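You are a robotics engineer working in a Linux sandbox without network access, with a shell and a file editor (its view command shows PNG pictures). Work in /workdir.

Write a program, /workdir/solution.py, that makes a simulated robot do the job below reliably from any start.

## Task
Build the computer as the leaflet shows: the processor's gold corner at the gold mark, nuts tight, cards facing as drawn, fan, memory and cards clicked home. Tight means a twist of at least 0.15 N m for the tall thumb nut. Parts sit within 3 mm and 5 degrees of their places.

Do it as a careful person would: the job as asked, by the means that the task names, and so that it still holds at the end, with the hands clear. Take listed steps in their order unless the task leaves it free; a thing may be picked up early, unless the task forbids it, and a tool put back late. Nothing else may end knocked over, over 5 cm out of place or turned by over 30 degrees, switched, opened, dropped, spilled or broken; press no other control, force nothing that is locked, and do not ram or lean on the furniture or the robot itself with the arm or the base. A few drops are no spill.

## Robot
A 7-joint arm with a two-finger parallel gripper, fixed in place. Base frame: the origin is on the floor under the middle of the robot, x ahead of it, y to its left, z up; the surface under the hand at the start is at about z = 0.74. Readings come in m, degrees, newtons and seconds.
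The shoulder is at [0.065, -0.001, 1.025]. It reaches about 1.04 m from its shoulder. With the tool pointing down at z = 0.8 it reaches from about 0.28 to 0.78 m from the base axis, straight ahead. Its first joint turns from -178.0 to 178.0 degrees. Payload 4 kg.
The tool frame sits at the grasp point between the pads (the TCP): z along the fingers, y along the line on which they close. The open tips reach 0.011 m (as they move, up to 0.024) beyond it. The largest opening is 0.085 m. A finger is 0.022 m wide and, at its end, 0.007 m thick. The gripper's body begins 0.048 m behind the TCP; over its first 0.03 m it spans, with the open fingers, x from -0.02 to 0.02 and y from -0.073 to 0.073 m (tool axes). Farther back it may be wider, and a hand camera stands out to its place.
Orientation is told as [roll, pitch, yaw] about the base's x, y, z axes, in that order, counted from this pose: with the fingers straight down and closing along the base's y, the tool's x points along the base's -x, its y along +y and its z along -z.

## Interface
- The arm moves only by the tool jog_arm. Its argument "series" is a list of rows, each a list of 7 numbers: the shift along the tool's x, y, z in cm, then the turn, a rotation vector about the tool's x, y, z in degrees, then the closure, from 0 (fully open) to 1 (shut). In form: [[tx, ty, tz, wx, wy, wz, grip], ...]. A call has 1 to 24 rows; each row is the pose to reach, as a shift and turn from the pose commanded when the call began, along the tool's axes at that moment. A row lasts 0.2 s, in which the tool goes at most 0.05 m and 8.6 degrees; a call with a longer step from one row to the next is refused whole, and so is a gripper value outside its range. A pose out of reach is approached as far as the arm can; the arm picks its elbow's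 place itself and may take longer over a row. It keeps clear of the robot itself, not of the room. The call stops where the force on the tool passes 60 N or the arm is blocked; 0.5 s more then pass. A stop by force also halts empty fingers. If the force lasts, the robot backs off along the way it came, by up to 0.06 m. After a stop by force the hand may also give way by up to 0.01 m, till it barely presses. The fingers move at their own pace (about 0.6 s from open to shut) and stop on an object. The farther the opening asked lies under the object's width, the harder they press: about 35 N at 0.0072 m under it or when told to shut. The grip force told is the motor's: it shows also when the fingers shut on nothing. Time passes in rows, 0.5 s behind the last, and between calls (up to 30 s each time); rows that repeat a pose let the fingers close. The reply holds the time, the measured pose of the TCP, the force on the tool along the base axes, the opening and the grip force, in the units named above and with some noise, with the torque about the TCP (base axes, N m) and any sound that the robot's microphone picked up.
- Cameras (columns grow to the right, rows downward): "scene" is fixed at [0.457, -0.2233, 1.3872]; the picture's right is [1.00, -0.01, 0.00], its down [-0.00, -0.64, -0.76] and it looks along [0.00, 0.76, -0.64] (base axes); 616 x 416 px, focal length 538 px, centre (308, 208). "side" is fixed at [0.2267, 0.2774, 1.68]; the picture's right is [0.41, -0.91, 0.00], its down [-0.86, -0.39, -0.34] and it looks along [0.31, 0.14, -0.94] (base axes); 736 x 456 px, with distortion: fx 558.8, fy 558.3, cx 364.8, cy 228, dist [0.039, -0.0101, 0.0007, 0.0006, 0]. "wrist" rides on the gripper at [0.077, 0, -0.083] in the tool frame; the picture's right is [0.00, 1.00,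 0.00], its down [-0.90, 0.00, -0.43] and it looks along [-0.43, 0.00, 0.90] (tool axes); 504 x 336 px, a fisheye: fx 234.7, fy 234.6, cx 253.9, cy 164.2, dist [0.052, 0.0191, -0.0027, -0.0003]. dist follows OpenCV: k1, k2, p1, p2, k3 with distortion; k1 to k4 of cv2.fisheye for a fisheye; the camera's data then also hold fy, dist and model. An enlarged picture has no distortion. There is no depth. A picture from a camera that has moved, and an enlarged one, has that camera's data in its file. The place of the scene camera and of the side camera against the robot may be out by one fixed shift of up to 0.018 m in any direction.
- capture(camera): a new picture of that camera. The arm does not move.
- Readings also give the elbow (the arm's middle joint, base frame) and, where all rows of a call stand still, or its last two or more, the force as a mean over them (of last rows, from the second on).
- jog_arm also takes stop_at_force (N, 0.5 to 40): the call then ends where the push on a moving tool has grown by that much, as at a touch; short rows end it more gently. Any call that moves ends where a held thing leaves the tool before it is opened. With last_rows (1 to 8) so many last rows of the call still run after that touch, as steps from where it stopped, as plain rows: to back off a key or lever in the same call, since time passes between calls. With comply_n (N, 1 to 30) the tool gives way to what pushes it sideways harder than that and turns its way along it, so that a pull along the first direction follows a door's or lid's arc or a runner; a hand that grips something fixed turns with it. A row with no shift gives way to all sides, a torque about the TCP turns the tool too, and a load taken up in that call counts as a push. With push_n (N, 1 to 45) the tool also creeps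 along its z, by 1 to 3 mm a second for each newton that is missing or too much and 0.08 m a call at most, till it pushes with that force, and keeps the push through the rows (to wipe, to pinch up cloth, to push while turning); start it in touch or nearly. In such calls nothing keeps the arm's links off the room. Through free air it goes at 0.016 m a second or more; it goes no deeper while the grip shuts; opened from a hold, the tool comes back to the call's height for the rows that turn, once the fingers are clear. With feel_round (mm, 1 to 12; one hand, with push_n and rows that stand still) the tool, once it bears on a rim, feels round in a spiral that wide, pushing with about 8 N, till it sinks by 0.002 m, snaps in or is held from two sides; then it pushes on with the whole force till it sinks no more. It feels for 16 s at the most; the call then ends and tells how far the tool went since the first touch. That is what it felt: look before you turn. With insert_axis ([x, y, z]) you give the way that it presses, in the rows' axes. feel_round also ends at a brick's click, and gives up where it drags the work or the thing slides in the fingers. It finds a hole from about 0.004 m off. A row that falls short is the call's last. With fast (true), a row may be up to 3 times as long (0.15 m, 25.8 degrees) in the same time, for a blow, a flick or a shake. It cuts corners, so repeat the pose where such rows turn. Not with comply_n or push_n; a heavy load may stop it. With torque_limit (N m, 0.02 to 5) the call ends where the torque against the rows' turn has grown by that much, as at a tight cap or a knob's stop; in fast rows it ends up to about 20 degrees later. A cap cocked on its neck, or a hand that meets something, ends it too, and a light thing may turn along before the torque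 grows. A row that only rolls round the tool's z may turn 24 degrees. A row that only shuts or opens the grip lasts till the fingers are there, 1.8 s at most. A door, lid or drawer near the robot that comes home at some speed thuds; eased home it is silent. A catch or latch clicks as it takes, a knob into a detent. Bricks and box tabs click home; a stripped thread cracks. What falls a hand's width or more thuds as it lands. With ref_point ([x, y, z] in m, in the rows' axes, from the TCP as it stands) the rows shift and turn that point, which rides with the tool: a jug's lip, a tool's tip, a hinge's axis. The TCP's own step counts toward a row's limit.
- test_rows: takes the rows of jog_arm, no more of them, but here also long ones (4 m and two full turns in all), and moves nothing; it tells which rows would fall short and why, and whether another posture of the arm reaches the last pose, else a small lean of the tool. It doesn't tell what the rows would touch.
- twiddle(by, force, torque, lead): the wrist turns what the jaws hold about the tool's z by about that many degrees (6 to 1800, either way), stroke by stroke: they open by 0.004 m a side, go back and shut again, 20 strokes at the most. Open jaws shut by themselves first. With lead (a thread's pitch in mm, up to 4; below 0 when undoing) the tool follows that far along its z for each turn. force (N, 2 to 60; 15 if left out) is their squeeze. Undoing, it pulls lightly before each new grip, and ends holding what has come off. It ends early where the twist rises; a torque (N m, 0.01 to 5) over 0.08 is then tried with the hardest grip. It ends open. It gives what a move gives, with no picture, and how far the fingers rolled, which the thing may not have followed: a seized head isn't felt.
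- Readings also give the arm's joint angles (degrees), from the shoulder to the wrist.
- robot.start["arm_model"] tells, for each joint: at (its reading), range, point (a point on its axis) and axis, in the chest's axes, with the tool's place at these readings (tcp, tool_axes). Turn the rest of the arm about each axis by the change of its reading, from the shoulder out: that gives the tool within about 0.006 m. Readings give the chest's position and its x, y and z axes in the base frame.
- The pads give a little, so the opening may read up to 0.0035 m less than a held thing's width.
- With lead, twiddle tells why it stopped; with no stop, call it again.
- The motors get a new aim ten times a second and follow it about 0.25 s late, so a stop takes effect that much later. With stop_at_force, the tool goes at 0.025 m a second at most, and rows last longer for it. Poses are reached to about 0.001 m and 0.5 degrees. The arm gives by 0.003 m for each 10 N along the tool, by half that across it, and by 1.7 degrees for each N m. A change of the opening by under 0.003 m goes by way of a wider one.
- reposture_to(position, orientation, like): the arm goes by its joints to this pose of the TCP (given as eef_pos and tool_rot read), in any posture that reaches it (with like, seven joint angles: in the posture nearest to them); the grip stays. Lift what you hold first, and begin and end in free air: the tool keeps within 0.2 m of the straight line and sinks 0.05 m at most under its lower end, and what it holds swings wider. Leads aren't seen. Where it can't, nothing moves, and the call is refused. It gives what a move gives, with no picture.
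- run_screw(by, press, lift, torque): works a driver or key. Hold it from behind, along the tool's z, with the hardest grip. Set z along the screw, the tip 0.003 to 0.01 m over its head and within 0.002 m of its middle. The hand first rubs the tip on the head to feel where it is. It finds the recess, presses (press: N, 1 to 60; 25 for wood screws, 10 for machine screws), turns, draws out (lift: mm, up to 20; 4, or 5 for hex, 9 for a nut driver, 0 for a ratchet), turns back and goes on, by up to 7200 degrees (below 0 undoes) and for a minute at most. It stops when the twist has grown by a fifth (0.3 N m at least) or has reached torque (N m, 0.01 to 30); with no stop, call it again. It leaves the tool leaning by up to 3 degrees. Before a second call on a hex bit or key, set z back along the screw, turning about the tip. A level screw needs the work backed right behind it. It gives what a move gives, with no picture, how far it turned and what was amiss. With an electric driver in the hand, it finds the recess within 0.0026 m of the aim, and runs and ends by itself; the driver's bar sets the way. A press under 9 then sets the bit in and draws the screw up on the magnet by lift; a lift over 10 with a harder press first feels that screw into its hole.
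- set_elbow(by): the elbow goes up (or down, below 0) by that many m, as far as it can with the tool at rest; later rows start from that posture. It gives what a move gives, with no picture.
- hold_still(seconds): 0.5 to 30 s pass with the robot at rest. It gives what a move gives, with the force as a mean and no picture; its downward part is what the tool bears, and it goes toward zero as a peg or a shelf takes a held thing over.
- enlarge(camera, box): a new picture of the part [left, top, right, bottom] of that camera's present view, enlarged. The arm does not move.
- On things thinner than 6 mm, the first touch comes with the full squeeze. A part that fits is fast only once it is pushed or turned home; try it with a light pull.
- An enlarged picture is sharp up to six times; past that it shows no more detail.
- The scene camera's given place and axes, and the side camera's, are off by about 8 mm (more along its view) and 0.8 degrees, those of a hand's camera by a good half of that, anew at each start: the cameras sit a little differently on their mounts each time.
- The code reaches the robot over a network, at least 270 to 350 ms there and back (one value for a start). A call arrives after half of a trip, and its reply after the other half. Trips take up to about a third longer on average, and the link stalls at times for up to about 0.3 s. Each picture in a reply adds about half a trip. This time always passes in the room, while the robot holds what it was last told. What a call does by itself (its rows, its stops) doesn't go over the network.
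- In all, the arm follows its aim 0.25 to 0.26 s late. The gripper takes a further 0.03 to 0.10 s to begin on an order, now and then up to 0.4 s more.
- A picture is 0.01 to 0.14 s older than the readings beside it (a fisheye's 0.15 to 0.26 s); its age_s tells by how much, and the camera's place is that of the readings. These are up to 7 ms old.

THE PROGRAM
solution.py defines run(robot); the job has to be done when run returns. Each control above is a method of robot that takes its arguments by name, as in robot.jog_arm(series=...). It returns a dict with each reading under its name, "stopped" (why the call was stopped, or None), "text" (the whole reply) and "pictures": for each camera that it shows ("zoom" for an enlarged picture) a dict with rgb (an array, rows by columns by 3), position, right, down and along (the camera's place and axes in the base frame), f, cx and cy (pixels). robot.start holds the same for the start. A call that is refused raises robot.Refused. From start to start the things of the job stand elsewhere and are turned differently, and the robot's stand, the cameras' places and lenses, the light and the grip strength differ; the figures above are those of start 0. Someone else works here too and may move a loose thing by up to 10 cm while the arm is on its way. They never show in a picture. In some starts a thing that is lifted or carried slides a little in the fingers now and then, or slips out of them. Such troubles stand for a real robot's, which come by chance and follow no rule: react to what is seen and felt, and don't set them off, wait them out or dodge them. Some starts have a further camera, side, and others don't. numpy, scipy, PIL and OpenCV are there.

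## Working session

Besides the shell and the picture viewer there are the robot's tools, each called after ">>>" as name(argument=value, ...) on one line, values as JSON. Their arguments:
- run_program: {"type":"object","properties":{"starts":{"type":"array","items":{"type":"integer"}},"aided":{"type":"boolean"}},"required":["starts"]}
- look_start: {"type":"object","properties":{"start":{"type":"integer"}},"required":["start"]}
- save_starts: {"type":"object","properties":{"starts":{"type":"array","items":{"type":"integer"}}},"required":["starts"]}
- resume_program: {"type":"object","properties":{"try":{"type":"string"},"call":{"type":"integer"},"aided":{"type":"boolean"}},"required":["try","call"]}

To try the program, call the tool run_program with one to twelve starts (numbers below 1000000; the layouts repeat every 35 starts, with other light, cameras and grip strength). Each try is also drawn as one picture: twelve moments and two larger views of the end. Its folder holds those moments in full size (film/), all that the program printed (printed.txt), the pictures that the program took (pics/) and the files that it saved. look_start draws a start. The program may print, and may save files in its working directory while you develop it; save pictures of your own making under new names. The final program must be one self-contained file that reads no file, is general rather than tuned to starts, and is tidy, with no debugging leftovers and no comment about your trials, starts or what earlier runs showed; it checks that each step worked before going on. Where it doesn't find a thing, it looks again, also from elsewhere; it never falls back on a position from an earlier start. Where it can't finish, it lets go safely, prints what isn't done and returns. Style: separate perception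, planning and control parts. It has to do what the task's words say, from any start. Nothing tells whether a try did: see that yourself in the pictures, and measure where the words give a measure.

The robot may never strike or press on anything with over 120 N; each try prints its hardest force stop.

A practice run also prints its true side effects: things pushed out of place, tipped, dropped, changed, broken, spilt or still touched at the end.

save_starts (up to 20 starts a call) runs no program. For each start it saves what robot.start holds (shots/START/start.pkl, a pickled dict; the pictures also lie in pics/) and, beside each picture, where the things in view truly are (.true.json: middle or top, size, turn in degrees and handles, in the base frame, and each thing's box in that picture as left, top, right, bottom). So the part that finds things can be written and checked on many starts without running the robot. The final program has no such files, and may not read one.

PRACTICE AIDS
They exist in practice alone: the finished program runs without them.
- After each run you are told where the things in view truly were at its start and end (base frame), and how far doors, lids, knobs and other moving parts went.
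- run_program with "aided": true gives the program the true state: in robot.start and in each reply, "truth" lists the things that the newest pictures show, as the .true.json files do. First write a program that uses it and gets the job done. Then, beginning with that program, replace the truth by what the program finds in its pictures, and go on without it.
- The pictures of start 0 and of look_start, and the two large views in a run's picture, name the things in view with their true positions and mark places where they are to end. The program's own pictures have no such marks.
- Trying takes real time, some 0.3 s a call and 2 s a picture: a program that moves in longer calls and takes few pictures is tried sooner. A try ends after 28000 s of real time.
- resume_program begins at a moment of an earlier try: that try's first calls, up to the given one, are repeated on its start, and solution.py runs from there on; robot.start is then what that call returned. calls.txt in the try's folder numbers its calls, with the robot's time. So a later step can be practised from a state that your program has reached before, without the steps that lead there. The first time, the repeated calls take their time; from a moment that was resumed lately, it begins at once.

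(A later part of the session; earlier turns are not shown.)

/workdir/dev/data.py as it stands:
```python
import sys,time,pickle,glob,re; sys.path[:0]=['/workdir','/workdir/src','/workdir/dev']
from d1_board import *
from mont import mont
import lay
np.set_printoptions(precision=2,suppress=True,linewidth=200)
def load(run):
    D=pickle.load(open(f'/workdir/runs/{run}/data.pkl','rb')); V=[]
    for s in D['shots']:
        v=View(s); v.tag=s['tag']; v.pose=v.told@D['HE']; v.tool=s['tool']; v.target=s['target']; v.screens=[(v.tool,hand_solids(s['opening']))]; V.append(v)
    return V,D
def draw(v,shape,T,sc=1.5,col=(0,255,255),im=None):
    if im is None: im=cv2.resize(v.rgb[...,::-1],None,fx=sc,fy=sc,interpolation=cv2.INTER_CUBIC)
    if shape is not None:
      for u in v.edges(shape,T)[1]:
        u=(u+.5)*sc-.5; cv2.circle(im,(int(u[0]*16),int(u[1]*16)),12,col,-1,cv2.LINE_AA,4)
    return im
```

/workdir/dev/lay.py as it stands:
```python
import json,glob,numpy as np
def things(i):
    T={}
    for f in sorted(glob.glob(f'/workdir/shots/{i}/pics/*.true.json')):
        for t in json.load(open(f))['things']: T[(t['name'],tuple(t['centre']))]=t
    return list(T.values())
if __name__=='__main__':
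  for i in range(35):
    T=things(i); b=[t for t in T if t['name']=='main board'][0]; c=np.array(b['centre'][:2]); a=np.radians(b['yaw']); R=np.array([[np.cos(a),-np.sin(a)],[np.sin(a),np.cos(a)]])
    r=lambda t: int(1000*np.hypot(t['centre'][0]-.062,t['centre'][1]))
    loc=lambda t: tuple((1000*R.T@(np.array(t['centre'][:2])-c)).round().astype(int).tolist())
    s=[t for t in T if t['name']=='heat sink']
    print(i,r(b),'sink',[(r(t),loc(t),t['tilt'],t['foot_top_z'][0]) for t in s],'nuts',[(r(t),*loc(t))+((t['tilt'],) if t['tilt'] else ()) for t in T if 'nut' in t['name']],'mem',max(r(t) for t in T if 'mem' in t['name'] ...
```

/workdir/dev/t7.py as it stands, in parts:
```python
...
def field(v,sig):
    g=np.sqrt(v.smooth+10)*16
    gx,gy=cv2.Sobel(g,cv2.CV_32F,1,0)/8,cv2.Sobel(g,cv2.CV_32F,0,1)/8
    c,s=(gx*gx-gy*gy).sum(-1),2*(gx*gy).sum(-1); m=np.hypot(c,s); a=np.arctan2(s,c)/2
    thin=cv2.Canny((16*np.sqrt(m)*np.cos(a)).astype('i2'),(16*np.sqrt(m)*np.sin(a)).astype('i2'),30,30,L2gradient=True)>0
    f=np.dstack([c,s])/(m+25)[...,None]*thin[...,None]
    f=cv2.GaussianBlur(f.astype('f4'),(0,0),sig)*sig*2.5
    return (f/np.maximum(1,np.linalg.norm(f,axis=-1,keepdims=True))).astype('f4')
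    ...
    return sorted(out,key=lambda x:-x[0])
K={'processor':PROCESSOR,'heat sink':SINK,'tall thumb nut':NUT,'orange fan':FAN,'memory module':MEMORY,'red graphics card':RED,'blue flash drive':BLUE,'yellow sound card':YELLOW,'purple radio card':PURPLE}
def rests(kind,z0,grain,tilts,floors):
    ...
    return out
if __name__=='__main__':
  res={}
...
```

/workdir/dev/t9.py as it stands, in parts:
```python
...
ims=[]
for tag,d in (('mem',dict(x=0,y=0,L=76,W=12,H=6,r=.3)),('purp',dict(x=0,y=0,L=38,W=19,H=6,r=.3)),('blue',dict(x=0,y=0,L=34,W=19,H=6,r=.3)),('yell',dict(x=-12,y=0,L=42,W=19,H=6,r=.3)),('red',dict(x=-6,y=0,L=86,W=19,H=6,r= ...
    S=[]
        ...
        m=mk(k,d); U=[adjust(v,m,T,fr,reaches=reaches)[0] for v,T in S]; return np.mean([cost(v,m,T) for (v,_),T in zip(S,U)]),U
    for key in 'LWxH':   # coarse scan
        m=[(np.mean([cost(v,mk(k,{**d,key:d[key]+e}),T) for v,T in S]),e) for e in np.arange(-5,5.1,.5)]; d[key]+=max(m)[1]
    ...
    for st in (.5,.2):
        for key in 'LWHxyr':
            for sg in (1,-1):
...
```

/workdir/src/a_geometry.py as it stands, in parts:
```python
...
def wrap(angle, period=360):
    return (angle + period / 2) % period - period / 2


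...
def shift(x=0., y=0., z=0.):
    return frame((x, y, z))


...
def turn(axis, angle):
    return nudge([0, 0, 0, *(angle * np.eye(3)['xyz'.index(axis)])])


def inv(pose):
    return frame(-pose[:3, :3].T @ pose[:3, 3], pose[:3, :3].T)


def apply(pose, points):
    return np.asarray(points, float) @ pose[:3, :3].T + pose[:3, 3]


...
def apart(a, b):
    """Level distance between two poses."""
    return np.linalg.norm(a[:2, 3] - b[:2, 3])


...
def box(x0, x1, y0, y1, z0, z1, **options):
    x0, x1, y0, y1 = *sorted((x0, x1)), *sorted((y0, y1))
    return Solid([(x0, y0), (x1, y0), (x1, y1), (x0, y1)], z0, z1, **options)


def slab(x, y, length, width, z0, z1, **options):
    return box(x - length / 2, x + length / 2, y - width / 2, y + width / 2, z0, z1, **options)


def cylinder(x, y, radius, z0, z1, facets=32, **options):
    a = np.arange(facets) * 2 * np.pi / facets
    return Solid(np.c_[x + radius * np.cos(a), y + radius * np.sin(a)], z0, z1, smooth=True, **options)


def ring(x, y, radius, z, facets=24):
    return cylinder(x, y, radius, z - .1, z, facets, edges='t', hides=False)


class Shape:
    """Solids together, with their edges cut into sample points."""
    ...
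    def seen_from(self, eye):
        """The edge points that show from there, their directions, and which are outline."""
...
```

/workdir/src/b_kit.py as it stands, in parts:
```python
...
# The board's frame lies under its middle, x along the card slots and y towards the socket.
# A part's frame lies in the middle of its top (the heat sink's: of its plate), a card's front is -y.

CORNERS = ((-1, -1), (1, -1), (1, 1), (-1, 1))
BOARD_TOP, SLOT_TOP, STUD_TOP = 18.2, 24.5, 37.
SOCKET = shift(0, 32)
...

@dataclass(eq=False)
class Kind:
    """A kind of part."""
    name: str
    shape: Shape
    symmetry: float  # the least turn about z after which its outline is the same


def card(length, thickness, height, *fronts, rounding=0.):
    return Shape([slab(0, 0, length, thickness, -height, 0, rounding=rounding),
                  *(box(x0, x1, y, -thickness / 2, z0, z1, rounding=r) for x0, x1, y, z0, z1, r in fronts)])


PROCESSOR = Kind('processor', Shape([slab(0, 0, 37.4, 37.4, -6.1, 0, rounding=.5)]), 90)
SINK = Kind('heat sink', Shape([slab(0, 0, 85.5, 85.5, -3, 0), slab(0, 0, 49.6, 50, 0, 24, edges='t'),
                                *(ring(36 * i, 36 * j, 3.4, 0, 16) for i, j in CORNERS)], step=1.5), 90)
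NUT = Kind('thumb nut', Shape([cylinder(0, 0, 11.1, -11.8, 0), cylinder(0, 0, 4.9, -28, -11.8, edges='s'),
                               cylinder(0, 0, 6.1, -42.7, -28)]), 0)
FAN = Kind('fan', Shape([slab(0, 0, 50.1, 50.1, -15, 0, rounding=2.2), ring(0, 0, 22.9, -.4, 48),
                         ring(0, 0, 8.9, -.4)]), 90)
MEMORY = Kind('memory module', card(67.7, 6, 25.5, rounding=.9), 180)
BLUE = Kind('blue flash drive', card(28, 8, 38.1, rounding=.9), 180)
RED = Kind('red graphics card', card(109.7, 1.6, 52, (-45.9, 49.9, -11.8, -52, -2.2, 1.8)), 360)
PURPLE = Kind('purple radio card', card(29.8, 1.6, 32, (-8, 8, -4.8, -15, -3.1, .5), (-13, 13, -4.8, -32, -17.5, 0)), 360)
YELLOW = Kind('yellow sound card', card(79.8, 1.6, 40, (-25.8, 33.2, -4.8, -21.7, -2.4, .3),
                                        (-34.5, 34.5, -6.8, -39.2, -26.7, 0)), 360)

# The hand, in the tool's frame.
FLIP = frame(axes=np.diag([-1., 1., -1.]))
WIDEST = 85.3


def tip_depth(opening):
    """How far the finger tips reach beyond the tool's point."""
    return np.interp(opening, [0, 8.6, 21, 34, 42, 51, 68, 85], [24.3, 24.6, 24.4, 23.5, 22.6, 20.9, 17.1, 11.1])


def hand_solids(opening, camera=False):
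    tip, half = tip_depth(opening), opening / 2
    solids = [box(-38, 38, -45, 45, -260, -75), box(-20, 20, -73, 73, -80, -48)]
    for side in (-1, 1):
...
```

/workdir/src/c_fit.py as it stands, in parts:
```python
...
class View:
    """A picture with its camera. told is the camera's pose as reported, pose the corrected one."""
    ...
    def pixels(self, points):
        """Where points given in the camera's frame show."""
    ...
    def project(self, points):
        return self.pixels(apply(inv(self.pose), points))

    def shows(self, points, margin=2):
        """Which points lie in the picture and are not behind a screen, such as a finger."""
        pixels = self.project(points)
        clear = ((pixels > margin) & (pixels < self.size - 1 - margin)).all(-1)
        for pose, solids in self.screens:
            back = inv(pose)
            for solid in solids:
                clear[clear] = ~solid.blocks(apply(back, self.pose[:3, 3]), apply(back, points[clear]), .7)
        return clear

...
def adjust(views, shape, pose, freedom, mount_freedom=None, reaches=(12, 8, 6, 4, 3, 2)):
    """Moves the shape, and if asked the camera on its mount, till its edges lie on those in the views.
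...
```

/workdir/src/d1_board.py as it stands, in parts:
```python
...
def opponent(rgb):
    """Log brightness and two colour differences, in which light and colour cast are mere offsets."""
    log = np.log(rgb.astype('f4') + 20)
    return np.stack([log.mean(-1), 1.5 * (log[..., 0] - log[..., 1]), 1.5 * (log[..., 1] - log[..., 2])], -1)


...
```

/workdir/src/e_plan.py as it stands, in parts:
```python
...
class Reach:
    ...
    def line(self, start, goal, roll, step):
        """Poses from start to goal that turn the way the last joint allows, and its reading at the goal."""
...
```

View /workdir/v/a.png

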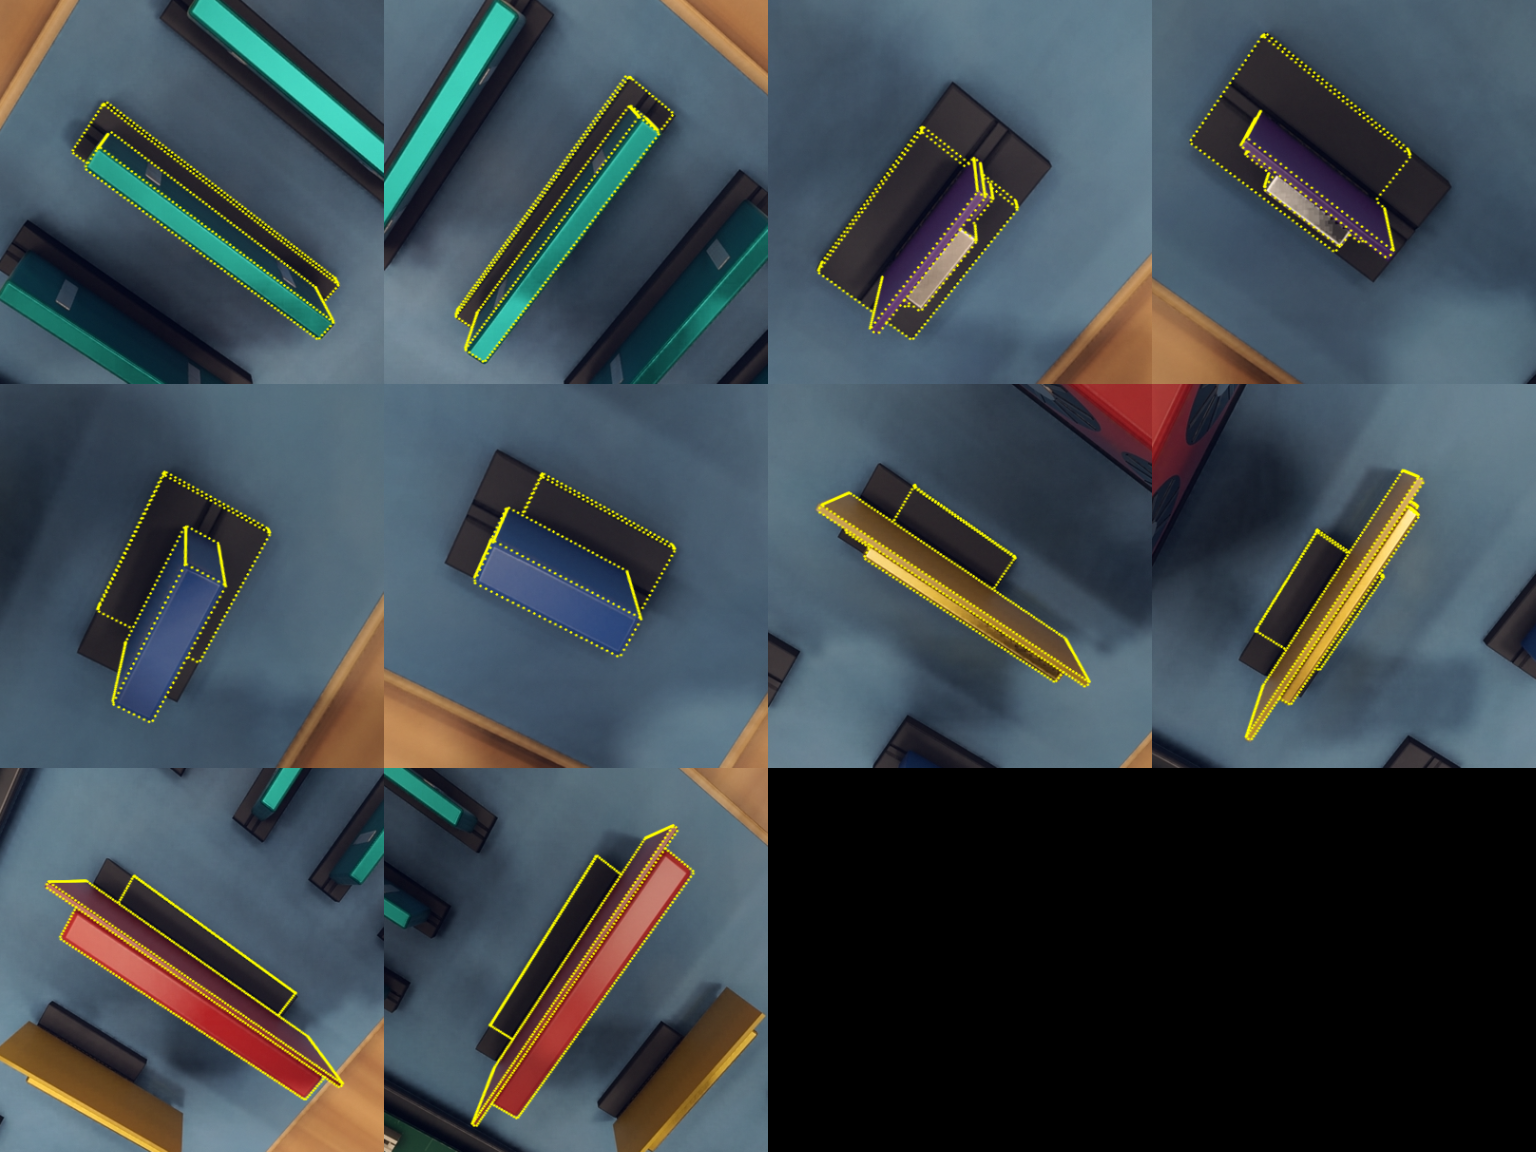

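```bash
cd /workdir/dev; python - <<'E'
s=open('t9.py').read()
s=s.replace("L=76,W=12,H=6","L=77.5,W=14.5,H=5.8").replace("L=38,W=19,H=6","L=44.4,W=24.3,H=5.8").replace("L=34,W=19,H=6","L=40.6,W=24.3,H=5.8").replace("L=42,W=19,H=6","L=48,W=24.3,H=5.8").replace("L=86,W=19,H=6","L=92.5,W=24.3,H=5.8").replace("for key in 'LWxH':","for key in '':").replace("'LWHxyr'","'LWHxy'").replace("r=.3","r=.6").replace("S[:5]","S[:8]")
open('t9.py','w').write(s)
E
time python t9.py
```

```text
mem {'x': 0.2, 'y': 0, 'L': 77.2, 'W': 14.3, 'H': 6.2, 'r': 0.6} 0.39094038802513664
purp {'x': 0, 'y': 0, 'L': 44.9, 'W': 24.3, 'H': 7.1, 'r': 0.6} 0.3238875254193412
blue {'x': 0, 'y': 0, 'L': 41.1, 'W': 24.3, 'H': 6.5, 'r': 0.6} 0.39840164938983463
yell {'x': -12, 'y': 0, 'L': 49.0, 'W': 24.3, 'H': 6.5, 'r': 0.6} 0.5222691153920508
red {'x': -7.0, 'y': 0, 'L': 93.3, 'W': 24.3, 'H': 0.3, 'r': 0.6} 0.5255761499526802
real	0m19.679s
user	0m18.550s
sys	0m0.892s
```

```bash
cd /workdir/dev; cat > t10.py <<'E'
from t7 import *
res=pickle.load(open('fits.pkl','rb')); DS={r:load(r) for r in {k[0] for k in res}}
from collections import defaultdict
H=defaultdict(list)
def hsv(v): return cv2.cvtColor(v.smooth/255,cv2.COLOR_RGB2HSV)
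for r,(V,D) in sorted(DS.items()):
    S=[v for v in V if v.tag=='survey']; B=D['B']
    for name,ps in (('mat',[(-120,-120,0),(120,-110,0),(-115,100,0),(270-15,-100,0)]),('table',[(-350,130,-11),(330,0,-11),(0,135,-11)])):
        o=[]
        for v in S:
            P=apply(B,ps); ok=v.shows(P)
            o+=[hsv(v)[int(u[1]),int(u[0])] for u in v.project(P[ok])]
        o=np.array(o); H[name].append(f'{np.median(o[:,0]):.0f}/{np.median(o[:,1]):.2f}/{np.median(o[:,2]):.2f}')
for (r,t,_),(T,i) in sorted(res.items()):
    if 'nut' in t: continue
    V,D=DS[r]; o=[]
    for v in V:
        if v.tag!='survey': continue
        P=apply(T,K[t].shape.solids[0].corners)
        if not v.shows(P).all(): continue
        m=np.zeros(v.rgb.shape[:2],'u1'); cv2.fillConvexPoly(m,cv2.convexHull(v.project(P).round().astype('i4')),1); m=cv2.erode(m,np.ones((3,3)))
        o.append(hsv(v)[m>0])
    if not o: H[t].append('-'); continue
    o=np.concatenate(o); s=o[(o[:,1]>.35)&(o[:,2]>.2)]
    if t=='processor': s=s[s[:,0]<80]
    h=s[:,0] if 'red' not in t else wrap(s[:,0]); q=np.percentile(h,[15,85]); H[t].append(f'{q[0]:.0f}..{q[1]:.0f}/{np.median(s[:,1]):.2f}/{len(s)/len(o):.2f}')
for k,v in H.items(): print(k[:8],' '.join(v))
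E
python t10.py
```

```text
mat 206/0.29/0.66 203/0.24/0.62 207/0.40/0.62 205/0.32/0.73 204/0.31/0.58 208/0.36/0.77 207/0.31/0.59 205/0.26/0.72
table 29/0.42/0.69 28/0.52/0.77 30/0.42/0.68 31/0.42/0.75 27/0.45/0.74 32/0.37/0.80 28/0.42/0.72 31/0.44/0.82
blue fla 218..220/0.69/0.99 218..220/0.66/1.00 218..220/0.76/0.98 217..220/0.71/0.97 218..220/0.68/0.99 218..221/0.71/1.00 219..221/0.75/0.97 218..220/0.66/0.98
heat sin 15..24/0.67/0.60 15..21/0.71/0.65 19..30/0.53/0.37 21..29/0.64/0.60 16..21/0.69/0.58 17..30/0.51/0.39 18..29/0.52/0.49 18..24/0.68/0.59
memory m 175..199/0.68/0.95 171..194/0.74/0.84 179..190/0.73/0.99 177..200/0.73/0.93 173..177/0.69/1.00 180..204/0.73/1.00 174..201/0.71/0.92 174..198/0.57/0.93
orange f 13..25/0.71/0.52 14..24/0.74/0.46 15..25/0.68/0.45 15..28/0.68/0.50 12..24/0.72/0.50 15..27/0.66/0.45 13..24/0.72/0.49 15..27/0.65/0.47
processo 43..46/0.69/0.09 42..44/0.77/0.10 46..47/0.74/0.09 49..50/0.69/0.09 43..45/0.75/0.10 47..48/0.67/0.08 43..45/0.74/0.09 45..46/0.62/0.08
purple r 257..262/0.55/0.88 261..266/0.54/0.82 250..256/0.59/0.85 251..257/0.55/0.90 256..262/0.57/0.84 251..257/0.57/0.92 252..259/0.57/0.84 256..263/0.55/0.91
red grap -19..-9/0.65/0.85 -18..-3/0.65/0.93 -31..-14/0.58/0.84 -23..-14/0.61/0.86 -22..-6/0.58/0.91 -26..-10/0.57/0.93 -23..-9/0.64/0.82 -20..-6/0.58/0.90
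yellow s 31..35/0.62/0.82 30..35/0.64/0.99 32..37/0.60/0.92 37..41/0.59/0.95 31..39/0.57/0.90 30..43/0.54/0.78 36..40/0.58/0.93 33..39/0.62/0.96
```

```bash
cd /workdir; cat dev/ex.py | head -60; for r in 010 013 014 016; do echo "== $r"; cat runs/${r}_start0/solution.py | cut -c1-260; tail -n 12 runs/${r}_start0/printed.txt | cut -c1-240; done
```

```text
import numpy as np, pickle, time, os, sys, cv2
from scipy.spatial.transform import Rotation as Rot
R0=np.diag([-1.,1,-1])
def pose(r): return np.array(r['eef_pos']), Rot.from_euler('xyz',r['tool_rot'],degrees=True).as_matrix()@R0
def rz(a): return Rot.from_euler('z',a,degrees=True).as_matrix()
def ry(a): return Rot.from_euler('y',a,degrees=True).as_matrix()
def rx(a): return Rot.from_euler('x',a,degrees=True).as_matrix()
def down(yaw): return rz(yaw)@R0
CAMP=np.array([0.077,0,-0.083]); CAMR=np.array([[0,1,0],[-0.9028,0,-0.43],[-0.43,0,0.9028]]).T
def fish(pc):
    r=np.hypot(pc[...,0],pc[...,1]); th=np.arctan2(r,pc[...,2]); d=th*(1+.052*th**2+.0191*th**4-.0027*th**6-.0003*th**8)
    return np.stack([253.9+234.7*d*pc[...,0]/(r+1e-12),164.2+234.6*d*pc[...,1]/(r+1e-12)],-1)
class Arm:
    def __init__(s,robot):
        s.robot=robot; s.upd(robot.start); s.g=0 if s.r['opening']>0.08 else 1; s.shots=[]; s.v=True
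    def upd(s,r):
        s.r=r; s.p,s.R=pose(r); s.q=r['joint angles']; return r
    def rows(s,rows,**kw):
        r=s.upd(s.robot.jog_arm(series=[[float(x) for x in r] for r in rows],**kw)); s.g=rows[-1][6]; return r
    def say(s,tag=''):
        r=s.r
        extra=[l for l in r['text'].split('\n') if l.split(':')[0] not in ('time_s','eef_pos','tool_rot','force','ft_torque','opening','gripper_force','joint angles','elbow','chest position','chest axes','truth') and not l.startswith('joints allow')]
        print(tag,'t',r['time_s'],np.round(s.loc(s.p)*1000,1) if hasattr(s,'c') else s.p,r['tool_rot'],'F',np.round(s.Rb.T@r['force'],1),'T',np.round(s.Rb.T@r['ft_torque'],2),'op',r['opening'],r['gripper_force'],extra)
    def turn(s,dyaw):
        while abs(dyaw)>1:
            d=np.clip(dyaw,-400,400); n=int(abs(d)/22)+1
            s.rows([[0,0,0,0,0,-d*k/n,s.g] for k in range(1,n+1)]); dyaw-=d
    def go(s,p,R,g=None,step=0.04,hold=0,**kw):
        if g is not None: s.g=g
        w=Rot.from_matrix(s.R.T@R).as_rotvec(degrees=True)
        if abs(w[2])>30:
            dy=-w[2]; q7=s.q[6]+dy
            daz=np.degrees(np.arctan2(p[1],p[0])-np.arctan2(s.p[1],s.p[0]))
            if q7-daz>180: dy-=360
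            if q7-daz<-180: dy+=360
            s.turn(dy); w=Rot.from_matrix(s.R.T@R).as_rotvec(degrees=True)
        d=s.R.T@(np.array(p)-s.p)
        n=min(24-hold,int(max(np.linalg.norm(d)/step,np.linalg.norm(w)/8,0))+1)
        rows=[list(d*100*k/n)+list(w*k/n)+[s.g] for k in range(1,n+1)]
        return s.rows(rows+[rows[-1]]*hold,**kw)
    def fine(s,p,R,tol=0.00025,**kw):
        out=[]
        for i in range(5):
            s.go(p,R,**kw)
            e=s.p-p; w=Rot.from_matrix(R.T@s.R).as_rotvec(degrees=True); out.append((np.round(e*1000,1).tolist(),np.round(w,2).tolist()))
            if np.linalg.norm(e)<tol and np.linalg.norm(w)<.2: break
        if s.v: print('  fine',out)
    def frame(s,c,yaw): s.c=np.array(c); s.yaw=yaw; s.Rb=rz(yaw)
    def W(s,x,y,z): return s.c+s.Rb@np.array([x,y,z])/1000
    def loc(s,p): return s.Rb.T@(p-s.c)
    def O(s,phi,tilt=0,roll=0): return down(s.yaw+phi)@ry(tilt)@rx(roll)
    def zoom(s,target,radius,tag=''):
        C=s.p+s.R@CAMP; Rc=s.R@CAMR
        pc=Rc.T@(target-C); u=fish(pc); rad=max(30,234.7*np.arctan(radius/np.linalg.norm(pc)))
        box=[int(np.clip(u[0]-rad,0,480)),int(np.clip(u[1]-rad,0,310)),int(np.clip(u[0]+rad,20,504)),int(np.clip(u[1]+rad,20,336))]
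        r=s.robot.enlarge(camera='wrist',box=box); pic=r['pictures']['zoom']
        pic=dict(pic,tag=tag,p=s.p,R=s.R,opening=s.r['opening'],truth=r.get('truth'),box=box); s.shots.append(pic); return pic
    def ext(s,cam,target,radius,tag=''):
        c=s.robot.start['pictures'][cam] if cam in s.robot.start.get('pictures',{}) else s.robot.capture(camera=cam)['pictures'][cam]
        pc=np.array([c['right'],c['down'],c['along']])@(target-c['position']); u=pc[:2]/pc[2]*c['f']+[c['cx'],c['cy']]; rad=c['f']*radius/pc[2]
== 010
import sys; sys.path.insert(0,'/workdir/dev')
from arm import *
import m0
def run(robot):
    a=Arm(robot); a.B=B=m0.B; a.HE=m0.HE
    try: job(a,B)
    finally: a.save()
def up(T,h): return shift(0,0,h)@T
def job(a,B):
    # processor
    G=a.at(-75,-150,33.9,4); a.move(up(G,80),.35); a.move(up(G,10),step=20); a.settle(G); a.grip(30); a.say('cpu'); a.move(up(G,60))
    P=a.at(0,32,44.1,0); a.move(up(P,50)); a.move(up(P,8),step=15); a.settle(up(P,6)); a.move(up(P,-3),step=.5,stop_at_force=4); a.say('cpu in'); a.grip(47); a.move(up(P,100))
    # sink
    S=np.load('/workdir/dev/sink0.npy'); G=S@shift(0,0,29)@turn('z',-90)@FLIP
    a.move(up(G,100),.15); a.move(G@shift(0,0,-35),step=20); a.move(G,step=8,stop_at_force=6); a.say('sink at'); a.grip(0); a.say('sink grip'); a.zoom(S[:3,3],70,'sink grip')
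    a.move(up(G,20),step=8); a.say('lift'); a.move(up(G,100)); a.say('lift')
    P=a.at(0,32,26.5+3+29,-90); a.move(up(P,70)); a.say('over'); a.zoom(apply(a.pose,[0,0,29]),70,'sink over')
    a.move(up(P,16),step=15); a.settle(up(P,14)); a.say('near'); a.zoom(apply(a.pose,[0,0,29]),70,'sink near'); a.ext('scene',apply(B,[0,32,40]),60,'sink near')
    a.move(up(P,-3),step=.5,stop_at_force=5); a.say('sink in'); a.zoom(apply(a.pose,[0,0,29]),70,'sink in'); a.ext('scene',apply(B,[0,32,40]),60,'sink in')
    a.grip(62); a.say('open'); a.move(up(P,100)); a.zoom(apply(B,[0,32,30]),70,'sink done')
    # nut
    N=shift(376,566,794); G=N@shift(0,0,24.4-11)@turn('z',-135)@FLIP
    a.move(up(G,70),.55); a.move(up(G,15),step=20); a.settle(G); a.grip(0); a.say('nut'); a.zoom(N[:3,3]-[0,0,20],40,'nut grip'); a.move(up(G,70))
    P=a.at(-36,-4,29.5+43+13.4,-90); a.move(up(P,40)); a.move(up(P,14),step=15); a.settle(up(P,11)); a.say('nut near'); a.zoom(apply(B,[-36,-4,40]),30,'nut near'); a.ext('scene',apply(B,[-36,-4,50]),40,'nut near')
    a.move(up(P,-3),step=.5,stop_at_force=4); a.say('nut on');  a.zoom(apply(B,[-36,-4,40]),30,'nut on'); a.ext('scene',apply(B,[-36,-4,50]),40,'nut on')
cpu in t24 [-0.6 33.5 45.6] [ 0.1  0.2 -0.1] F [ 0.3 -0.1 -0.5] T [-0.01  0.01 -0.01] op 37.5 34.1 stopped in row 16: the force on the tool changed by as much as was asked; the commanded pose now lies on the row's line, as far along as the 
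sink at t34 [-200.1   68.2  116.8] [  3.3  -5.7 -15.2] F [-0.8 -0.5  0.5] T [ 0.03 -0.03  0.  ] op 72.4 0.0 out of reach, approached as far as the arm can: row 3 (row 3: joint 4 at its end (1 is at the shoulder); short by 0.009 m and 1.0 de
sink grip t35 [-199.6   68.3  116.7] [  3.3  -5.7 -15.2] F [-0.2  0.1 -0.1] T [-0.03 -0.03  0.03] op 0.0 26.6
lift t37 [-204.7   68.1  112.7] [  3.4  -5.6 -15.7] F [-0.2 -0.8  0.9] T [ 0.01  0.01 -0.02] op 0.0 26.6 out of reach, approached as far as the arm can: row 2 (row 2: joint 4 at its end (1 is at the shoulder); short by 0.009 m and 1.0 degre
lift t39 [-209.    68.   113.1] [  3.7  -5.5 -16.1] F [ 0.2  0.1 -0.4] T [ 0.01  0.01 -0.01] op 0.0 27.0 out of reach, approached as far as the arm can: row 1 (row 1: joint 4 at its end (1 is at the shoulder); short by 0.028 m and 2.0 degre
over t42 [  0.   29.1 129.8] [ -0.2   0.1 -90.2] F [ 0.1  0.2 -0.2] T [-0.01 -0.06  0.  ] op 0.0 26.6
near t50 [ 0.3 32.3 72. ] [ -0.1   0.  -90. ] F [0.4 0.1 0.2] T [-0.01 -0.01  0.03] op 0.0 27.4
sink in t60 [ 0.7 32.1 55.7] [  0.3   0.3 -90. ] F [-0.3 -0.1  0. ] T [-0.04  0.01 -0.02] op 0.0 27.2
open t63 [ 0.5 32.2 54.8] [  0.3   0.3 -90.1] F [-0.   0.1  0. ] T [ 0.   -0.01 -0.01] op 61.9 0.0
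nut t77 [-196.3   -3.7   56.7] [  0.    0.  -89.4] F [-0.2 -0.1  0.2] T [ 0.   -0.03 -0.02] op 22.2 34.4
nut near t88 [-35.9  -3.4  96.4] [  0.    0.  -89.9] F [-0.1  0.4  0.5] T [ 0.03  0.   -0.01] op 22.2 34.8
nut on t92 [-35.8  -3.6  91. ] [ -0.1   0.  -89.9] F [ 0.6 -0.5 -0.9] T [-0.01  0.01  0.02] op 22.2 35.0 stopped in row 13: the force on the tool changed by as much as was asked; the commanded pose now lies on the row's line, as far along a
== 013
def run(robot):
    r=robot.start; print(r['text'])
eef_pos: [0.3786, 0.6979, 0.7817]
tool_rot: [3.6, 11.2, -66.7]
force: [0.2, 0.4, 0.2]
mean force: [0.17, 0.17, -0.22]
ft_torque: [0.0, 0.0, 0.02]
opening: 0.0725
gripper_force: 0.1
joint angles: [65.1, 73.7, 11.2, 27.0, -18.0, 70.3, 54.8]
elbow: [0.2347, 0.3634, 1.142]
joints allow a turn about the tool's z of: [230.0, -120.0]
chest position: [-0.0002, 0.0001, 1.0247]
chest axes: [[1.0, 0.0, 0.0], [0.0, 1.0, 0.0], [0.0, 0.0, 1.0]]
== 014
import sys,time; sys.path.insert(0,'/workdir/dev')
from arm import *
import m0
def run(robot):
    a=Arm(robot); a.B=B=m0.B; a.HE=m0.HE
    try: job(a,B)
    finally: a.save()
def job(a,B):
    for name,home,yaw,gx,gy,w,deep,slot,h in [('memory',(145.4,65,32.2),-90,0,0,5.1,13,(66,32),25.2),('red',(196.1,-22.8,58.4),0,-6,-5.35,12.3,20,(-40,-38),51.9),('blue',(220.3,-149.9,44),0,0,0,7.8,18,(66,-38),37.6),
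          ('yellow',(187.2,-84.9,46.3),0,-12,-2,5.6,14,(-62,-72),40.2),('purple',(135.3,-149.8,38.3),0,0,-2,5.5,14,(66,-72),32.3)]:
        T=B@shift(*home)@turn('z',yaw); G=grasp(T@shift(gx,gy,0),-deep,0,0,w)
        a.move(up(G,70),1-(w+12)/85.3); a.move(up(G,deep+6),step=20); v=a.zoom(apply(T,[0,0,-15]),50,name+' pre'); print(name,fit([v],M[name],T,[3,3,1,1,1,2])[1])
        a.move(G,step=3,stop_at_force=5); a.grip(0); a.say('grip'); H=inv(a.pose)@T; H=shift(0,(inv(G)@T)[1,3]-H[1,3],0)@H
        a.move(up(G,10),step=2); a.say('lift'); a.move(up(G,80))
        X=shift(457,250,930)@turn('z',0)@inv(H); a.move(X,hold=4); a.ext('scene',np.array([457,250,915.]),45 if name!='red' else 60,name+' show'); a.shots[-1]['T']=a.pose@H
        if name=='memory':
            a.move(turn('z',0)@shift(457,250,930)@turn('z',90)@inv(H),hold=4); a.ext('scene',np.array([457,250,950.]),60,name+' side'); a.shots[-1]['T']=a.pose
        Z=B@shift(*slot,24.5+h)@turn('z',yaw)@shift(-gx,0,0)
        a.move(up(Z@inv(H),70)); a.move(up(Z@inv(H),12),step=15); inhand(a,name,H,50,[3,.5,3,1,3,1]); P=Z@inv(H)
        print(a.settle(up(P,8))); a.move(up(P,-1),step=.4,stop_at_force=5); a.say('touch'); print(gap(Z,a.pose@H)); a.ext('scene',apply(Z,[gx,0,-h]),30,name+' touch')
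        a.send([a.aim]*10,push_n=30); a.say('push'); print(gap(Z,a.pose@H)); a.ext('scene',apply(Z,[gx,0,-h]),30,name+' push')
        a.grip(w+6); a.say('open'); a.move(up(P,deep+6),step=5); v=a.zoom(apply(Z,[0,0,-15]),50,name+' post'); print(name,fit([v],M[name],Z,[3,3,3,2,2,2])[1]); a.move(up(P,80))
yellow [-0.98  0.13  1.29  0.26  0.97 -0.  ]
purple [-0.52  0.12  0.73 -0.16  0.77  0.32]
grip t191 [ 135.8 -150.7   50.6] [ 0.  -0.1  0. ] F [-0.  -0.5  0.1] T [-0.04  0.01  0.  ] op 5.7 33.2
lift t193 [ 136.1 -149.9   59.8] [ 0.1 -0.1  0. ] F [-0.1  0.5  0.3] T [-0.01 -0.03  0.04] op 5.7 33.2
  hand purple [ 0.14  0.17 -0.32  0.85  0.38  1.29] 0.63 186
[ 0.03  0.56  0.2  -0.1   0.1  -0.3 ]
touch t214 [ 67.3 -73.6  72.9] [0.1 0.  0.3] F [-0.1  0.9  0.2] T [ 0.04 -0.03  0.  ] op 5.7 32.7 stopped in row 20: the force on the tool changed by as much as was asked; the commanded pose now lies on the row's line, as far along as the t
[0.71 0.37 3.8  0.1  0.1  0.3 ]
push t217 [ 67.4 -72.9  67.9] [0.5 0.  0.4] F [-2.  -6.  23.7] T [-0.31  0.04  0.01] op 5.7 33.1 heard: snap
[ 0.77  1.23 -1.18  0.5   0.1   0.4 ]
open t219 [ 67.4 -71.9  67.1] [0.4 0.  0.4] F [ 0.  -0.1  0.2] T [ 0.01  0.04 -0.02] op 12.0 0.1
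purple [-0.42  0.33  1.25  0.41  1.5   0.85]
== 016
import sys,time; sys.path.insert(0,'/workdir/dev')
from arm import *
import m0
def run(robot):
    a=Arm(robot); a.B=B=m0.B; a.HE=m0.HE
    for k in range(3):
        a.send([a.aim]*12,push_n=[25,35,42][k],comply_n=2); a.say('push'); a.ext('scene',apply(B,[66,32,30]),30,'push')
    a.grip(12); a.say('open'); a.move(up(a.at(66,32,62,-90),60)); a.ext('scene',apply(B,[66,32,30]),30,'after')
    Z=B@shift(66,32,24.5+25.2)@turn('z',-90); V=[]
    for phi in (0,-180):
        a.move(a.at(66,32,110,phi)@shift(40,0,0)@turn('y',-20),0); V.append(a.zoom(apply(Z,[0,0,-12]),45,'post'))
    print(fit(V,M['memory'],Z,3)[1]); a.save()
    ~~~~~~^^^^^^^^^^^^^^^^^^^^^^^^^^^^^^^^^^^^^^^^^^^^^^^^^^^
  File "/workdir/dev/arm.py", line 39, in move
    r=s.send(chunk,closure,**kw)
  File "/workdir/dev/arm.py", line 24, in send
    r=s._read(s.robot.jog_arm(series=[[float(x) for x in w] for w in rows],**kw))
              ~~~~~~~~~~~~~~~^^^^^^^^^^^^^^^^^^^^^^^^^^^^^^^^^^^^^^^^^^^^^^^^^^^
           ~~~~~~~~~~~~^^
Refused: row 1 steps farther than a row can; nothing moved
```

```bash
cd /workdir; python - <<'E'
p='src/b_kit.py'; s=open(p).read()
i=s.index('@dataclass'); j=s.index('# The hand, in')
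s=s[:i]+'''@dataclass(eq=False)
class Kind:
    """A kind of part."""
    name: str
    shape: Shape
    symmetry: float  # the least turn about z after which its outline is the same
    colour: tuple = None  # least hue, greatest hue, least saturation and least share of the outline
    in_holder: Shape = None  # a card together with the holder that it comes in
    tongue: float = 0.  # x of the middle of a card's contacts

    @property
    def height(self):
        return -self.shape.corners[:, 2].min()


def card(name, colour, size, holder, fronts=(), tongue=0., rounding=0.):
    length, thickness, height = size
    solids = [slab(0, 0, length, thickness, -height, 0, rounding=rounding),
              *(box(x0, x1, y, -thickness / 2, z0, z1, rounding=r) for x0, x1, y, z0, z1, r in fronts)]
    stand = slab(tongue, 0, *holder, -height - 6.5, -height, rounding=.6)
    return Kind(name, Shape(solids), 360 if fronts else 180, colour, Shape([*solids, stand]), tongue)


PROCESSOR = Kind('processor', Shape([slab(0, 0, 37.4, 37.4, -6.1, 0, rounding=.5)]), 90, (36, 60, .5, .02))
SINK = Kind('heat sink', Shape([slab(0, 0, 85.5, 85.5, -3, 0), slab(0, 0, 49.6, 50, 0, 24, edges='t'),
                                *(ring(36 * i, 36 * j, 3.4, 0, 16) for i, j in CORNERS)], step=1.5), 90)
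NUT = Kind('thumb nut', Shape([cylinder(0, 0, 11.1, -11.8, 0), cylinder(0, 0, 4.9, -28, -11.8, edges='s'),
                               cylinder(0, 0, 6.1, -42.7, -28)]), 0)
FAN = Kind('fan', Shape([slab(0, 0, 50.1, 50.1, -15, 0, rounding=2.2), ring(0, 0, 22.9, -.4, 48),
                         ring(0, 0, 8.9, -.4)]), 90, (5, 32, .55, .15))
MEMORY = card('memory module', (155, 196, .42, .2), (67.7, 6, 25.5), (77.2, 14.3), rounding=.9)
BLUE = card('blue flash drive', (213, 232, .45, .4), (28, 8, 38.1), (41, 24.3), rounding=.9)
RED = card('red graphics card', (-45, 8, .4, .3), (109.7, 1.6, 52), (93, 24.3),
           [(-45.9, 49.9, -11.8, -52, -2.2, 1.8)], tongue=-6)
PURPLE = card('purple radio card', (238, 295, .3, .2), (29.8, 1.6, 32), (45, 24.3),
              [(-8, 8, -4.8, -15, -3.1, .5), (-13, 13, -4.8, -32, -17.5, 0)])
YELLOW = card('yellow sound card', (25, 58, .48, .3), (79.8, 1.6, 40), (49, 24.3),
              [(-25.8, 33.2, -4.8, -21.7, -2.4, .3), (-34.5, 34.5, -6.8, -39.2, -26.7, 0)], tongue=-12)

'''+s[j:]
s=s.replace("BOARD_TOP, SLOT_TOP, STUD_TOP = 18.2, 24.5, 37.","TABLE_TOP, BOARD_TOP, SLOT_TOP, STUD_TOP = -11., 18.2, 24.5, 37.")
open(p,'w').write(s)
p='src/c_fit.py'; s=open(p).read()
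s=s.replace('''    def shows(self, points, margin=2):''','''    def scale(self, point):
        """Pixels to the mm at this point."""
        return self.focal[0] / np.linalg.norm(self.pose[:3, 3] - point)

    def place(self, pixel, height):
        """The point at this height that shows at the pixel of an enlarged picture."""
        ray = self.pose[:3, :3] @ np.r_[(pixel - self.centre) / self.focal, 1]
        return self.pose[:3, 3] + ray * (height - self.pose[2, 3]) / ray[2]

    def shows(self, points, margin=2):''')
open(p,'w').write(s)
E
cat > src/d2_parts.py <<'E'
from d1_board import *
#>>

def painted(view, least_hue, greatest_hue, least_saturation, *_):
    """Which pixels have this colour."""
    hue, saturation, value = cv2.split(cv2.cvtColor(view.smooth / 255, cv2.COLOR_RGB2HSV))
    return ((hue - least_hue) % 360 <= greatest_hue - least_hue) & (saturation > least_saturation) & (value > .12)


def standing_out(view):
    """Which pixels differ from the surface around them."""
    surface = cv2.resize(cv2.medianBlur(view.rgb[::3, ::3].copy(), 31), view.rgb.shape[1::-1])
    return np.linalg.norm(opponent(view.smooth) - opponent(surface), axis=-1) > .25


def painted_share(view, kind, pose):
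    """How much of the part's outline is filled with its colour."""
    inside = np.zeros(view.rgb.shape[:2], 'u1')
    cv2.fillConvexPoly(inside, cv2.convexHull(view.project(apply(pose, kind.shape.corners)).astype('i4')), 1)
    return (painted(view, *kind.colour) & (inside > 0)).sum() / max(inside.sum(), 1)


def blobs(view, kind, level):
    """Places where a patch of about the part's size and colour shows."""
    mask = standing_out(view) & (painted(view, *kind.colour) if kind.colour else True)
    size = .3 * kind.shape.radius * view.scale(view.place(view.centre, level))
    mask = mask.astype('f4')
    peak = cv2.GaussianBlur(mask, (0, 0), size) - cv2.GaussianBlur(mask, (0, 0), 2 * size)
    least = .2 * (kind.colour[3] if kind.colour else .4)
    rows, columns = np.nonzero((peak > least) & (peak == cv2.dilate(peak, np.ones((int(3 * size) | 1,) * 2))))
    height = level + .6 * np.ptp(kind.shape.corners[:, 2])
    return [view.place(np.array([columns[k], rows[k]]), height) for k in np.argsort(-peak[rows, columns])]


def edge_field(view, blur):
    """The picture's edges, spread by the blur, as vectors at twice the angle of their normals."""
    root = 16 * np.sqrt(view.smooth + 10)
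    dx, dy = (cv2.Sobel(root, cv2.CV_32F, *order) / 8 for order in ((1, 0), (0, 1)))
    doubled = ((dx + 1j * dy) ** 2).sum(-1)
    slope = 16 * np.sqrt(doubled)
    crest = cv2.Canny(slope.real.astype('i2'), slope.imag.astype('i2'), 30, 30, L2gradient=True) > 0
    doubled *= crest / (abs(doubled) + 25)
    spread = 2.5 * blur * cv2.GaussianBlur(np.dstack([doubled.real, doubled.imag]), (0, 0), blur)
    return spread / np.maximum(1, np.linalg.norm(spread, axis=-1, keepdims=True))


def resting_poses(kind, level, grain, fallen):
    """The ways in which the part may stand, or lie, over the base's origin, each with its shape."""
    if fallen:
        shape, floors = kind.shape, (TABLE_TOP, 0, BOARD_TOP + 2)
        tilts = [turn('x', a) for a in {NUT: (180, 81), SINK: (180, 0), PROCESSOR: (180, 0), FAN: (180, 0, 90)}.get(kind, (90, -90))]
    else:
        shape, tilts = kind.in_holder or kind.shape, [np.eye(4)]
        floors = {PROCESSOR: (TABLE_TOP, 0, 10), SINK: (TABLE_TOP + 2, 0), NUT: (TABLE_TOP, 0), FAN: (TABLE_TOP, 0)}.get(kind, (0,))
    for tilt in tilts:
        tilt = tilt @ shift(*-kind.shape.middle)
        span = kind.symmetry if abs(tilt[2, 2]) > .9 else 360
        count = max(1, int(np.radians(span) * shape.radius / (1.3 * grain)))
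        for floor in floors:
            lift = level + floor - apply(tilt, shape.corners)[:, 2].min()
            yield from ((shape, shift(z=lift) @ turn('z', span * k / count) @ tilt) for k in range(count))


def search(views, rests, around, span, grain):
    """Slides each resting pose about the place. Returns the best score, with the shape and its pose."""
    steps = np.arange(-span, span + .1, grain)
    grid = np.stack(np.meshgrid(steps, steps), -1).reshape(-1, 2)
    fields = [view.field(max(1, round(.55 * grain * view.scale(around)))) for view in views]
    best = (0., None, None)
    for shape, rest in rests:
        pose, total, count = shift(*around[:2]) @ rest, 0, 0
        for view, edges in zip(views, fields):
            points, ways, outline = shape.seen_from(apply(inv(pose), view.pose[:3, 3]))
            some = np.s_[::max(1, len(points) // 100)]
            points, ways = apply(pose, points[some]), ways[some] @ pose[:3, :3].T
            pixels, *others = view.project(np.stack([points, points + [1, 0, 0], points + [0, 1, 0], points + ways]))
            per_x, per_y, along = others - pixels
            weight = np.where(outline[some], 1, .6) * np.linalg.norm(along, axis=1)
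            angle = 2 * np.arctan2(along[:, 1], along[:, 0])
            found = cv2.remap(edges, (pixels[:, None] + grid @ np.stack([per_x, per_y], 1)).astype('f4'), None, cv2.INTER_LINEAR)
            total -= (weight * np.cos(angle)) @ found[..., 0] + (weight * np.sin(angle)) @ found[..., 1]
            count += weight.sum()
        if total.max() / count > best[0]:
            best = total.max() / count, shape, shift(*grid[total.argmax()]) @ pose
    return best
E
cat > dev/t11.py <<'E'
from data import *
from d2_parts import *
def fld(v,b):
    if not hasattr(v,'_f'): v._f={}
    if b not in v._f: v._f[b]=edge_field(v,b)
    return v._f[b]
View.field=fld
K={'processor':PROCESSOR,'heat sink':SINK,'tall thumb nut':NUT,'orange fan':FAN,'memory module':MEMORY,'red graphics card':RED,'blue flash drive':BLUE,'yellow sound card':YELLOW,'purple radio card':PURPLE}
if __name__=='__main__':
 for run in sorted(glob.glob('/workdir/runs/01[78]*'))[int(sys.argv[1])::2]:
    run=run.split('/')[-1]; V,D=load(run); n=int(run.split('start')[-1])%35; TT=lay.things(n); S=[v for v in V if v.tag=='survey']; B=D['B']; z0=B[2,3]; line=[]
    for name,k in K.items():
        t0=time.time(); tried=[]; out=[]
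        for v in S:
            for p in blobs(v,k,z0):
                l=apply(inv(B),p)
                if not(-460<l[0]<400 and -215<l[1]<160) or (abs(l[0])<110 and abs(l[1])<97) or any(np.linalg.norm(p-q)<10 for q in tried): continue
                tried.append(p); r=.7*k.shape.radius; vs=[u for u in S if u.shows(p+[[r,0,0],[-r,0,0],[0,r,0],[0,-r,0]]).all()]
                if not vs: continue
                s,sh,T=search(vs,resting_poses(k,z0,3,False),p,9+.4*k.shape.radius+(9 if k is PROCESSOR else 0),3)
                if k is NUT and s<.6: s,sh,T=max((s,sh,T),search(vs,[r for r in resting_poses(k,z0,3,True) if r[1][2,3]<z0+20],p,15,3),key=lambda x:x[0])
                if T is None: continue
                T,_,sup=adjust(vs,sh,T,(3,3,3,4,4,4),reaches=(5,3,2))
                sh_=np.mean([painted_share(u,k,T) for u in vs]) if k.colour else 1
                d=min(np.linalg.norm(1000*np.array(t['centre'])-apply(T,k.shape.middle)) for t in TT if t['name']==name)
                out.append((s,sup,sh_,d,T))
        out.sort(key=lambda o:-o[0]); keep=[]
        for o in out:
            if all(apart(o[4],q[4])>15 for q in keep) and (not k.colour or o[2]>k.colour[3]): keep.append(o)
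        N=4 if k in(NUT,MEMORY) else 1
        line.append(f'{name[:4]} n{len(tried)} {time.time()-t0:.0f}s '+' '.join(f'{o[0]*100:.0f}/{o[1]*100:.0f}'+(f'/{o[2]*100:.0f}' if k.colour else '')+(f'!{o[3]:.0f}' if o[3]>7 else '') for o in keep[:N+1]))
    print(run,' | '.join(line),flush=True)
E
cd dev; export OMP_NUM_THREADS=1 OPENBLAS_NUM_THREADS=1; (python t11.py 0 > /tmp/a0 & python t11.py 1 > /tmp/a1; wait); cat /tmp/a0 /tmp/a1
```

```text
017_start10 proc n6 1s 76/80/7 30/52/29!285 | heat n46 8s 73/98 52/71!22 | tall n137 20s 76/96!13 72/95 68/86 65/79 41/38!66 | oran n10 1s 81/79/38 41/65/21!230 | memo n15 2s 81/71/70 80/82/57 78/91/43 76/82/93 | red  n3 3s 86/92/88 | blue n38 4s 69/97/95 | yell n12 4s 82/85/67 41/43/33!151 | purp n24 3s 64/72/82 16/14/48!181
017_start26 proc n5 1s 76/79/6 28/49/35!283 | heat n44 8s 74/94 37/46!490 | tall n143 21s 73/97 73/94!11 69/82 59/72 45/60!195 | oran n14 1s 79/76/41 33/45/16!273 | memo n11 2s 74/86/51 72/72/59 72/79/78 71/93/94 | red  n5 3s 86/90/88 | blue n27 3s 57/95/95 | yell n18 5s 81/89/72 56/43/74!395 | purp n9 2s 62/68/80
018_start36 proc n6 1s 69/79/7 27/38/7!258 | heat n40 8s 58/94 42/55!512 | tall n133 21s 71/86 70/91 69/92 62/90 40/51!83 | oran n21 2s 76/83/42 41/74/45!318 | memo n12 2s 73/80/95 70/77/89 68/95/60 68/68/66 | red  n5 3s 75/91/88 | blue n13 1s 60/91/91 | yell n17 5s 80/85/75 43/34/93!124 | purp n9 2s 63/78/83
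018_start42 proc n5 1s 72/93/7 27/44/28!243 | heat n42 7s 69/96 47/67!21 | tall n127 17s 91/100!13 75/86!15 65/83 61/63 43/59!240 | oran n10 1s 83/80/35 41/65/20!235 | memo n15 2s 73/75/99 71/83/80 66/82/70 64/90/50 | red  n2 2s 80/97/86 | blue n30 3s 56/97/96 | yell n10 3s 79/98/59 43/38/39!280 | purp n9 2s 61/80/83
018_start58 proc n7 1s 76/93/8 29/56/14!252 | heat n40 5s 60/99 39/59!570 | tall n132 14s 81/80 74/79 68/78 65/85 46/87!127 | oran n23 2s 77/84/40 43/84/37!388 | memo n10 1s 79/85/57 77/72/88 75/67/92 73/80/69 | red  n3 2s 80/98/90 | blue n25 2s 61/95/93 | yell n14 3s 80/90/75 46/37/92!124 | purp n15 2s 66/85/82
018_start64 proc n6 1s 75/94/7 28/48/35!284 | heat n46 7s 72/99 51/68!26 | tall n145 17s 89/89 77/91 74/88!15 70/87 40/60!231 | oran n29 2s 83/91/39 40/61/20!268 | memo n10 1s 76/88/55 73/97/52 72/81/82 70/79/64 | red  n3 2s 76/93/90 | blue n24 2s 60/97/91 | yell n16 3s 86/90/72 47/56/87!178 | purp n8 1s 72/89/80
017_start11 proc n5 1s 72/90/7 25/39/24!244 | heat n46 8s 68/98 45/61!37 | tall n137 22s 85/75 73/93!12 72/68 70/90!11 40/60!447 | oran n12 1s 75/85/39 38/58/19!268 | memo n10 2s 82/79/95 72/92/56 71/68/66 70/78/84 | red  n4 3s 80/92/91 | blue n22 3s 68/92/93 | yell n12 3s 81/84/72 43/48/62!174 | purp n22 4s 69/79/84 25/53/26!109
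017_start3 proc n6 1s 70/81/6 29/48/39!244 | heat n44 8s 72/98 42/59!489 | tall n134 22s 72/92!12 65/72 61/76 43/78!228 40/73 | oran n9 1s 75/85/33!10 | memo n13 2s 67/71/63 67/90/49 67/80/89 65/81/83 | red  n3 3s 79/85/86 | blue n18 2s 62/99/92 | yell n19 6s 82/78/70 | purp n14 4s 58/75/78
018_start40 proc n6 1s 73/90/9 30/47/9!244 | heat n44 7s 69/98 40/54!15 | tall n130 19s 86/100!15 82/96!13 75/97!11 61/90 46/54!182 | oran n37 3s 84/87/39 46/76/58!364 | memo n11 1s 71/83/80 71/97/68 69/82/70 68/74/93 | red  n3 3s 75/99/89 | blue n9 1s 67/98/84 | yell n21 6s 79/92/77 58/47/42!490 | purp n7 2s 64/87/81
018_start51 proc n8 1s 73/95/6 28/47/39!286 | heat n44 8s 62/100 41/65!556 | tall n139 21s 80/85!15 79/92 77/84 72/87 48/67!197 | oran n11 1s 87/91/36 42/85/56!393 | memo n12 1s 69/76/65 69/95/58 67/74/86 63/82/88 | red  n2 2s 76/93/83 | blue n19 2s 59/99/92 | yell n23 5s 84/92/69 51/47/52!433 | purp n17 2s 65/89/83
018_start59 proc n7 1s 73/93/6 36/42/3!226 | heat n38 5s 69/99 41/68!488 | tall n119 12s 76/95!12 74/97!12 74/94 70/72 41/56!446 | oran n10 1s 79/79/38 40/60/21!226 | memo n12 1s 74/73/90 74/94/49 69/71/83 69/80/67 | red  n3 2s 81/84/84 | blue n30 2s 70/92/95 36/51/46!228 | yell n12 3s 78/92/51 | purp n17 2s 67/84/84 40/41/21!153
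018_start68 proc n4 1s 78/96/5 23/41/28!241 | heat n41 5s 65/97 40/61!581 | tall n125 14s 81/98!13 78/95!13 70/82 67/77 44/69!226 | oran n15 1s 82/85/35 39/84/54!368 | memo n10 1s 82/88/83 79/82/74 76/92/66 75/76/68 | red  n2 1s 84/98/87 | blue n8 1s 65/97/78 | yell n20 4s 75/91/68 52/45/31!417 | purp n6 1s 68/85/82
```

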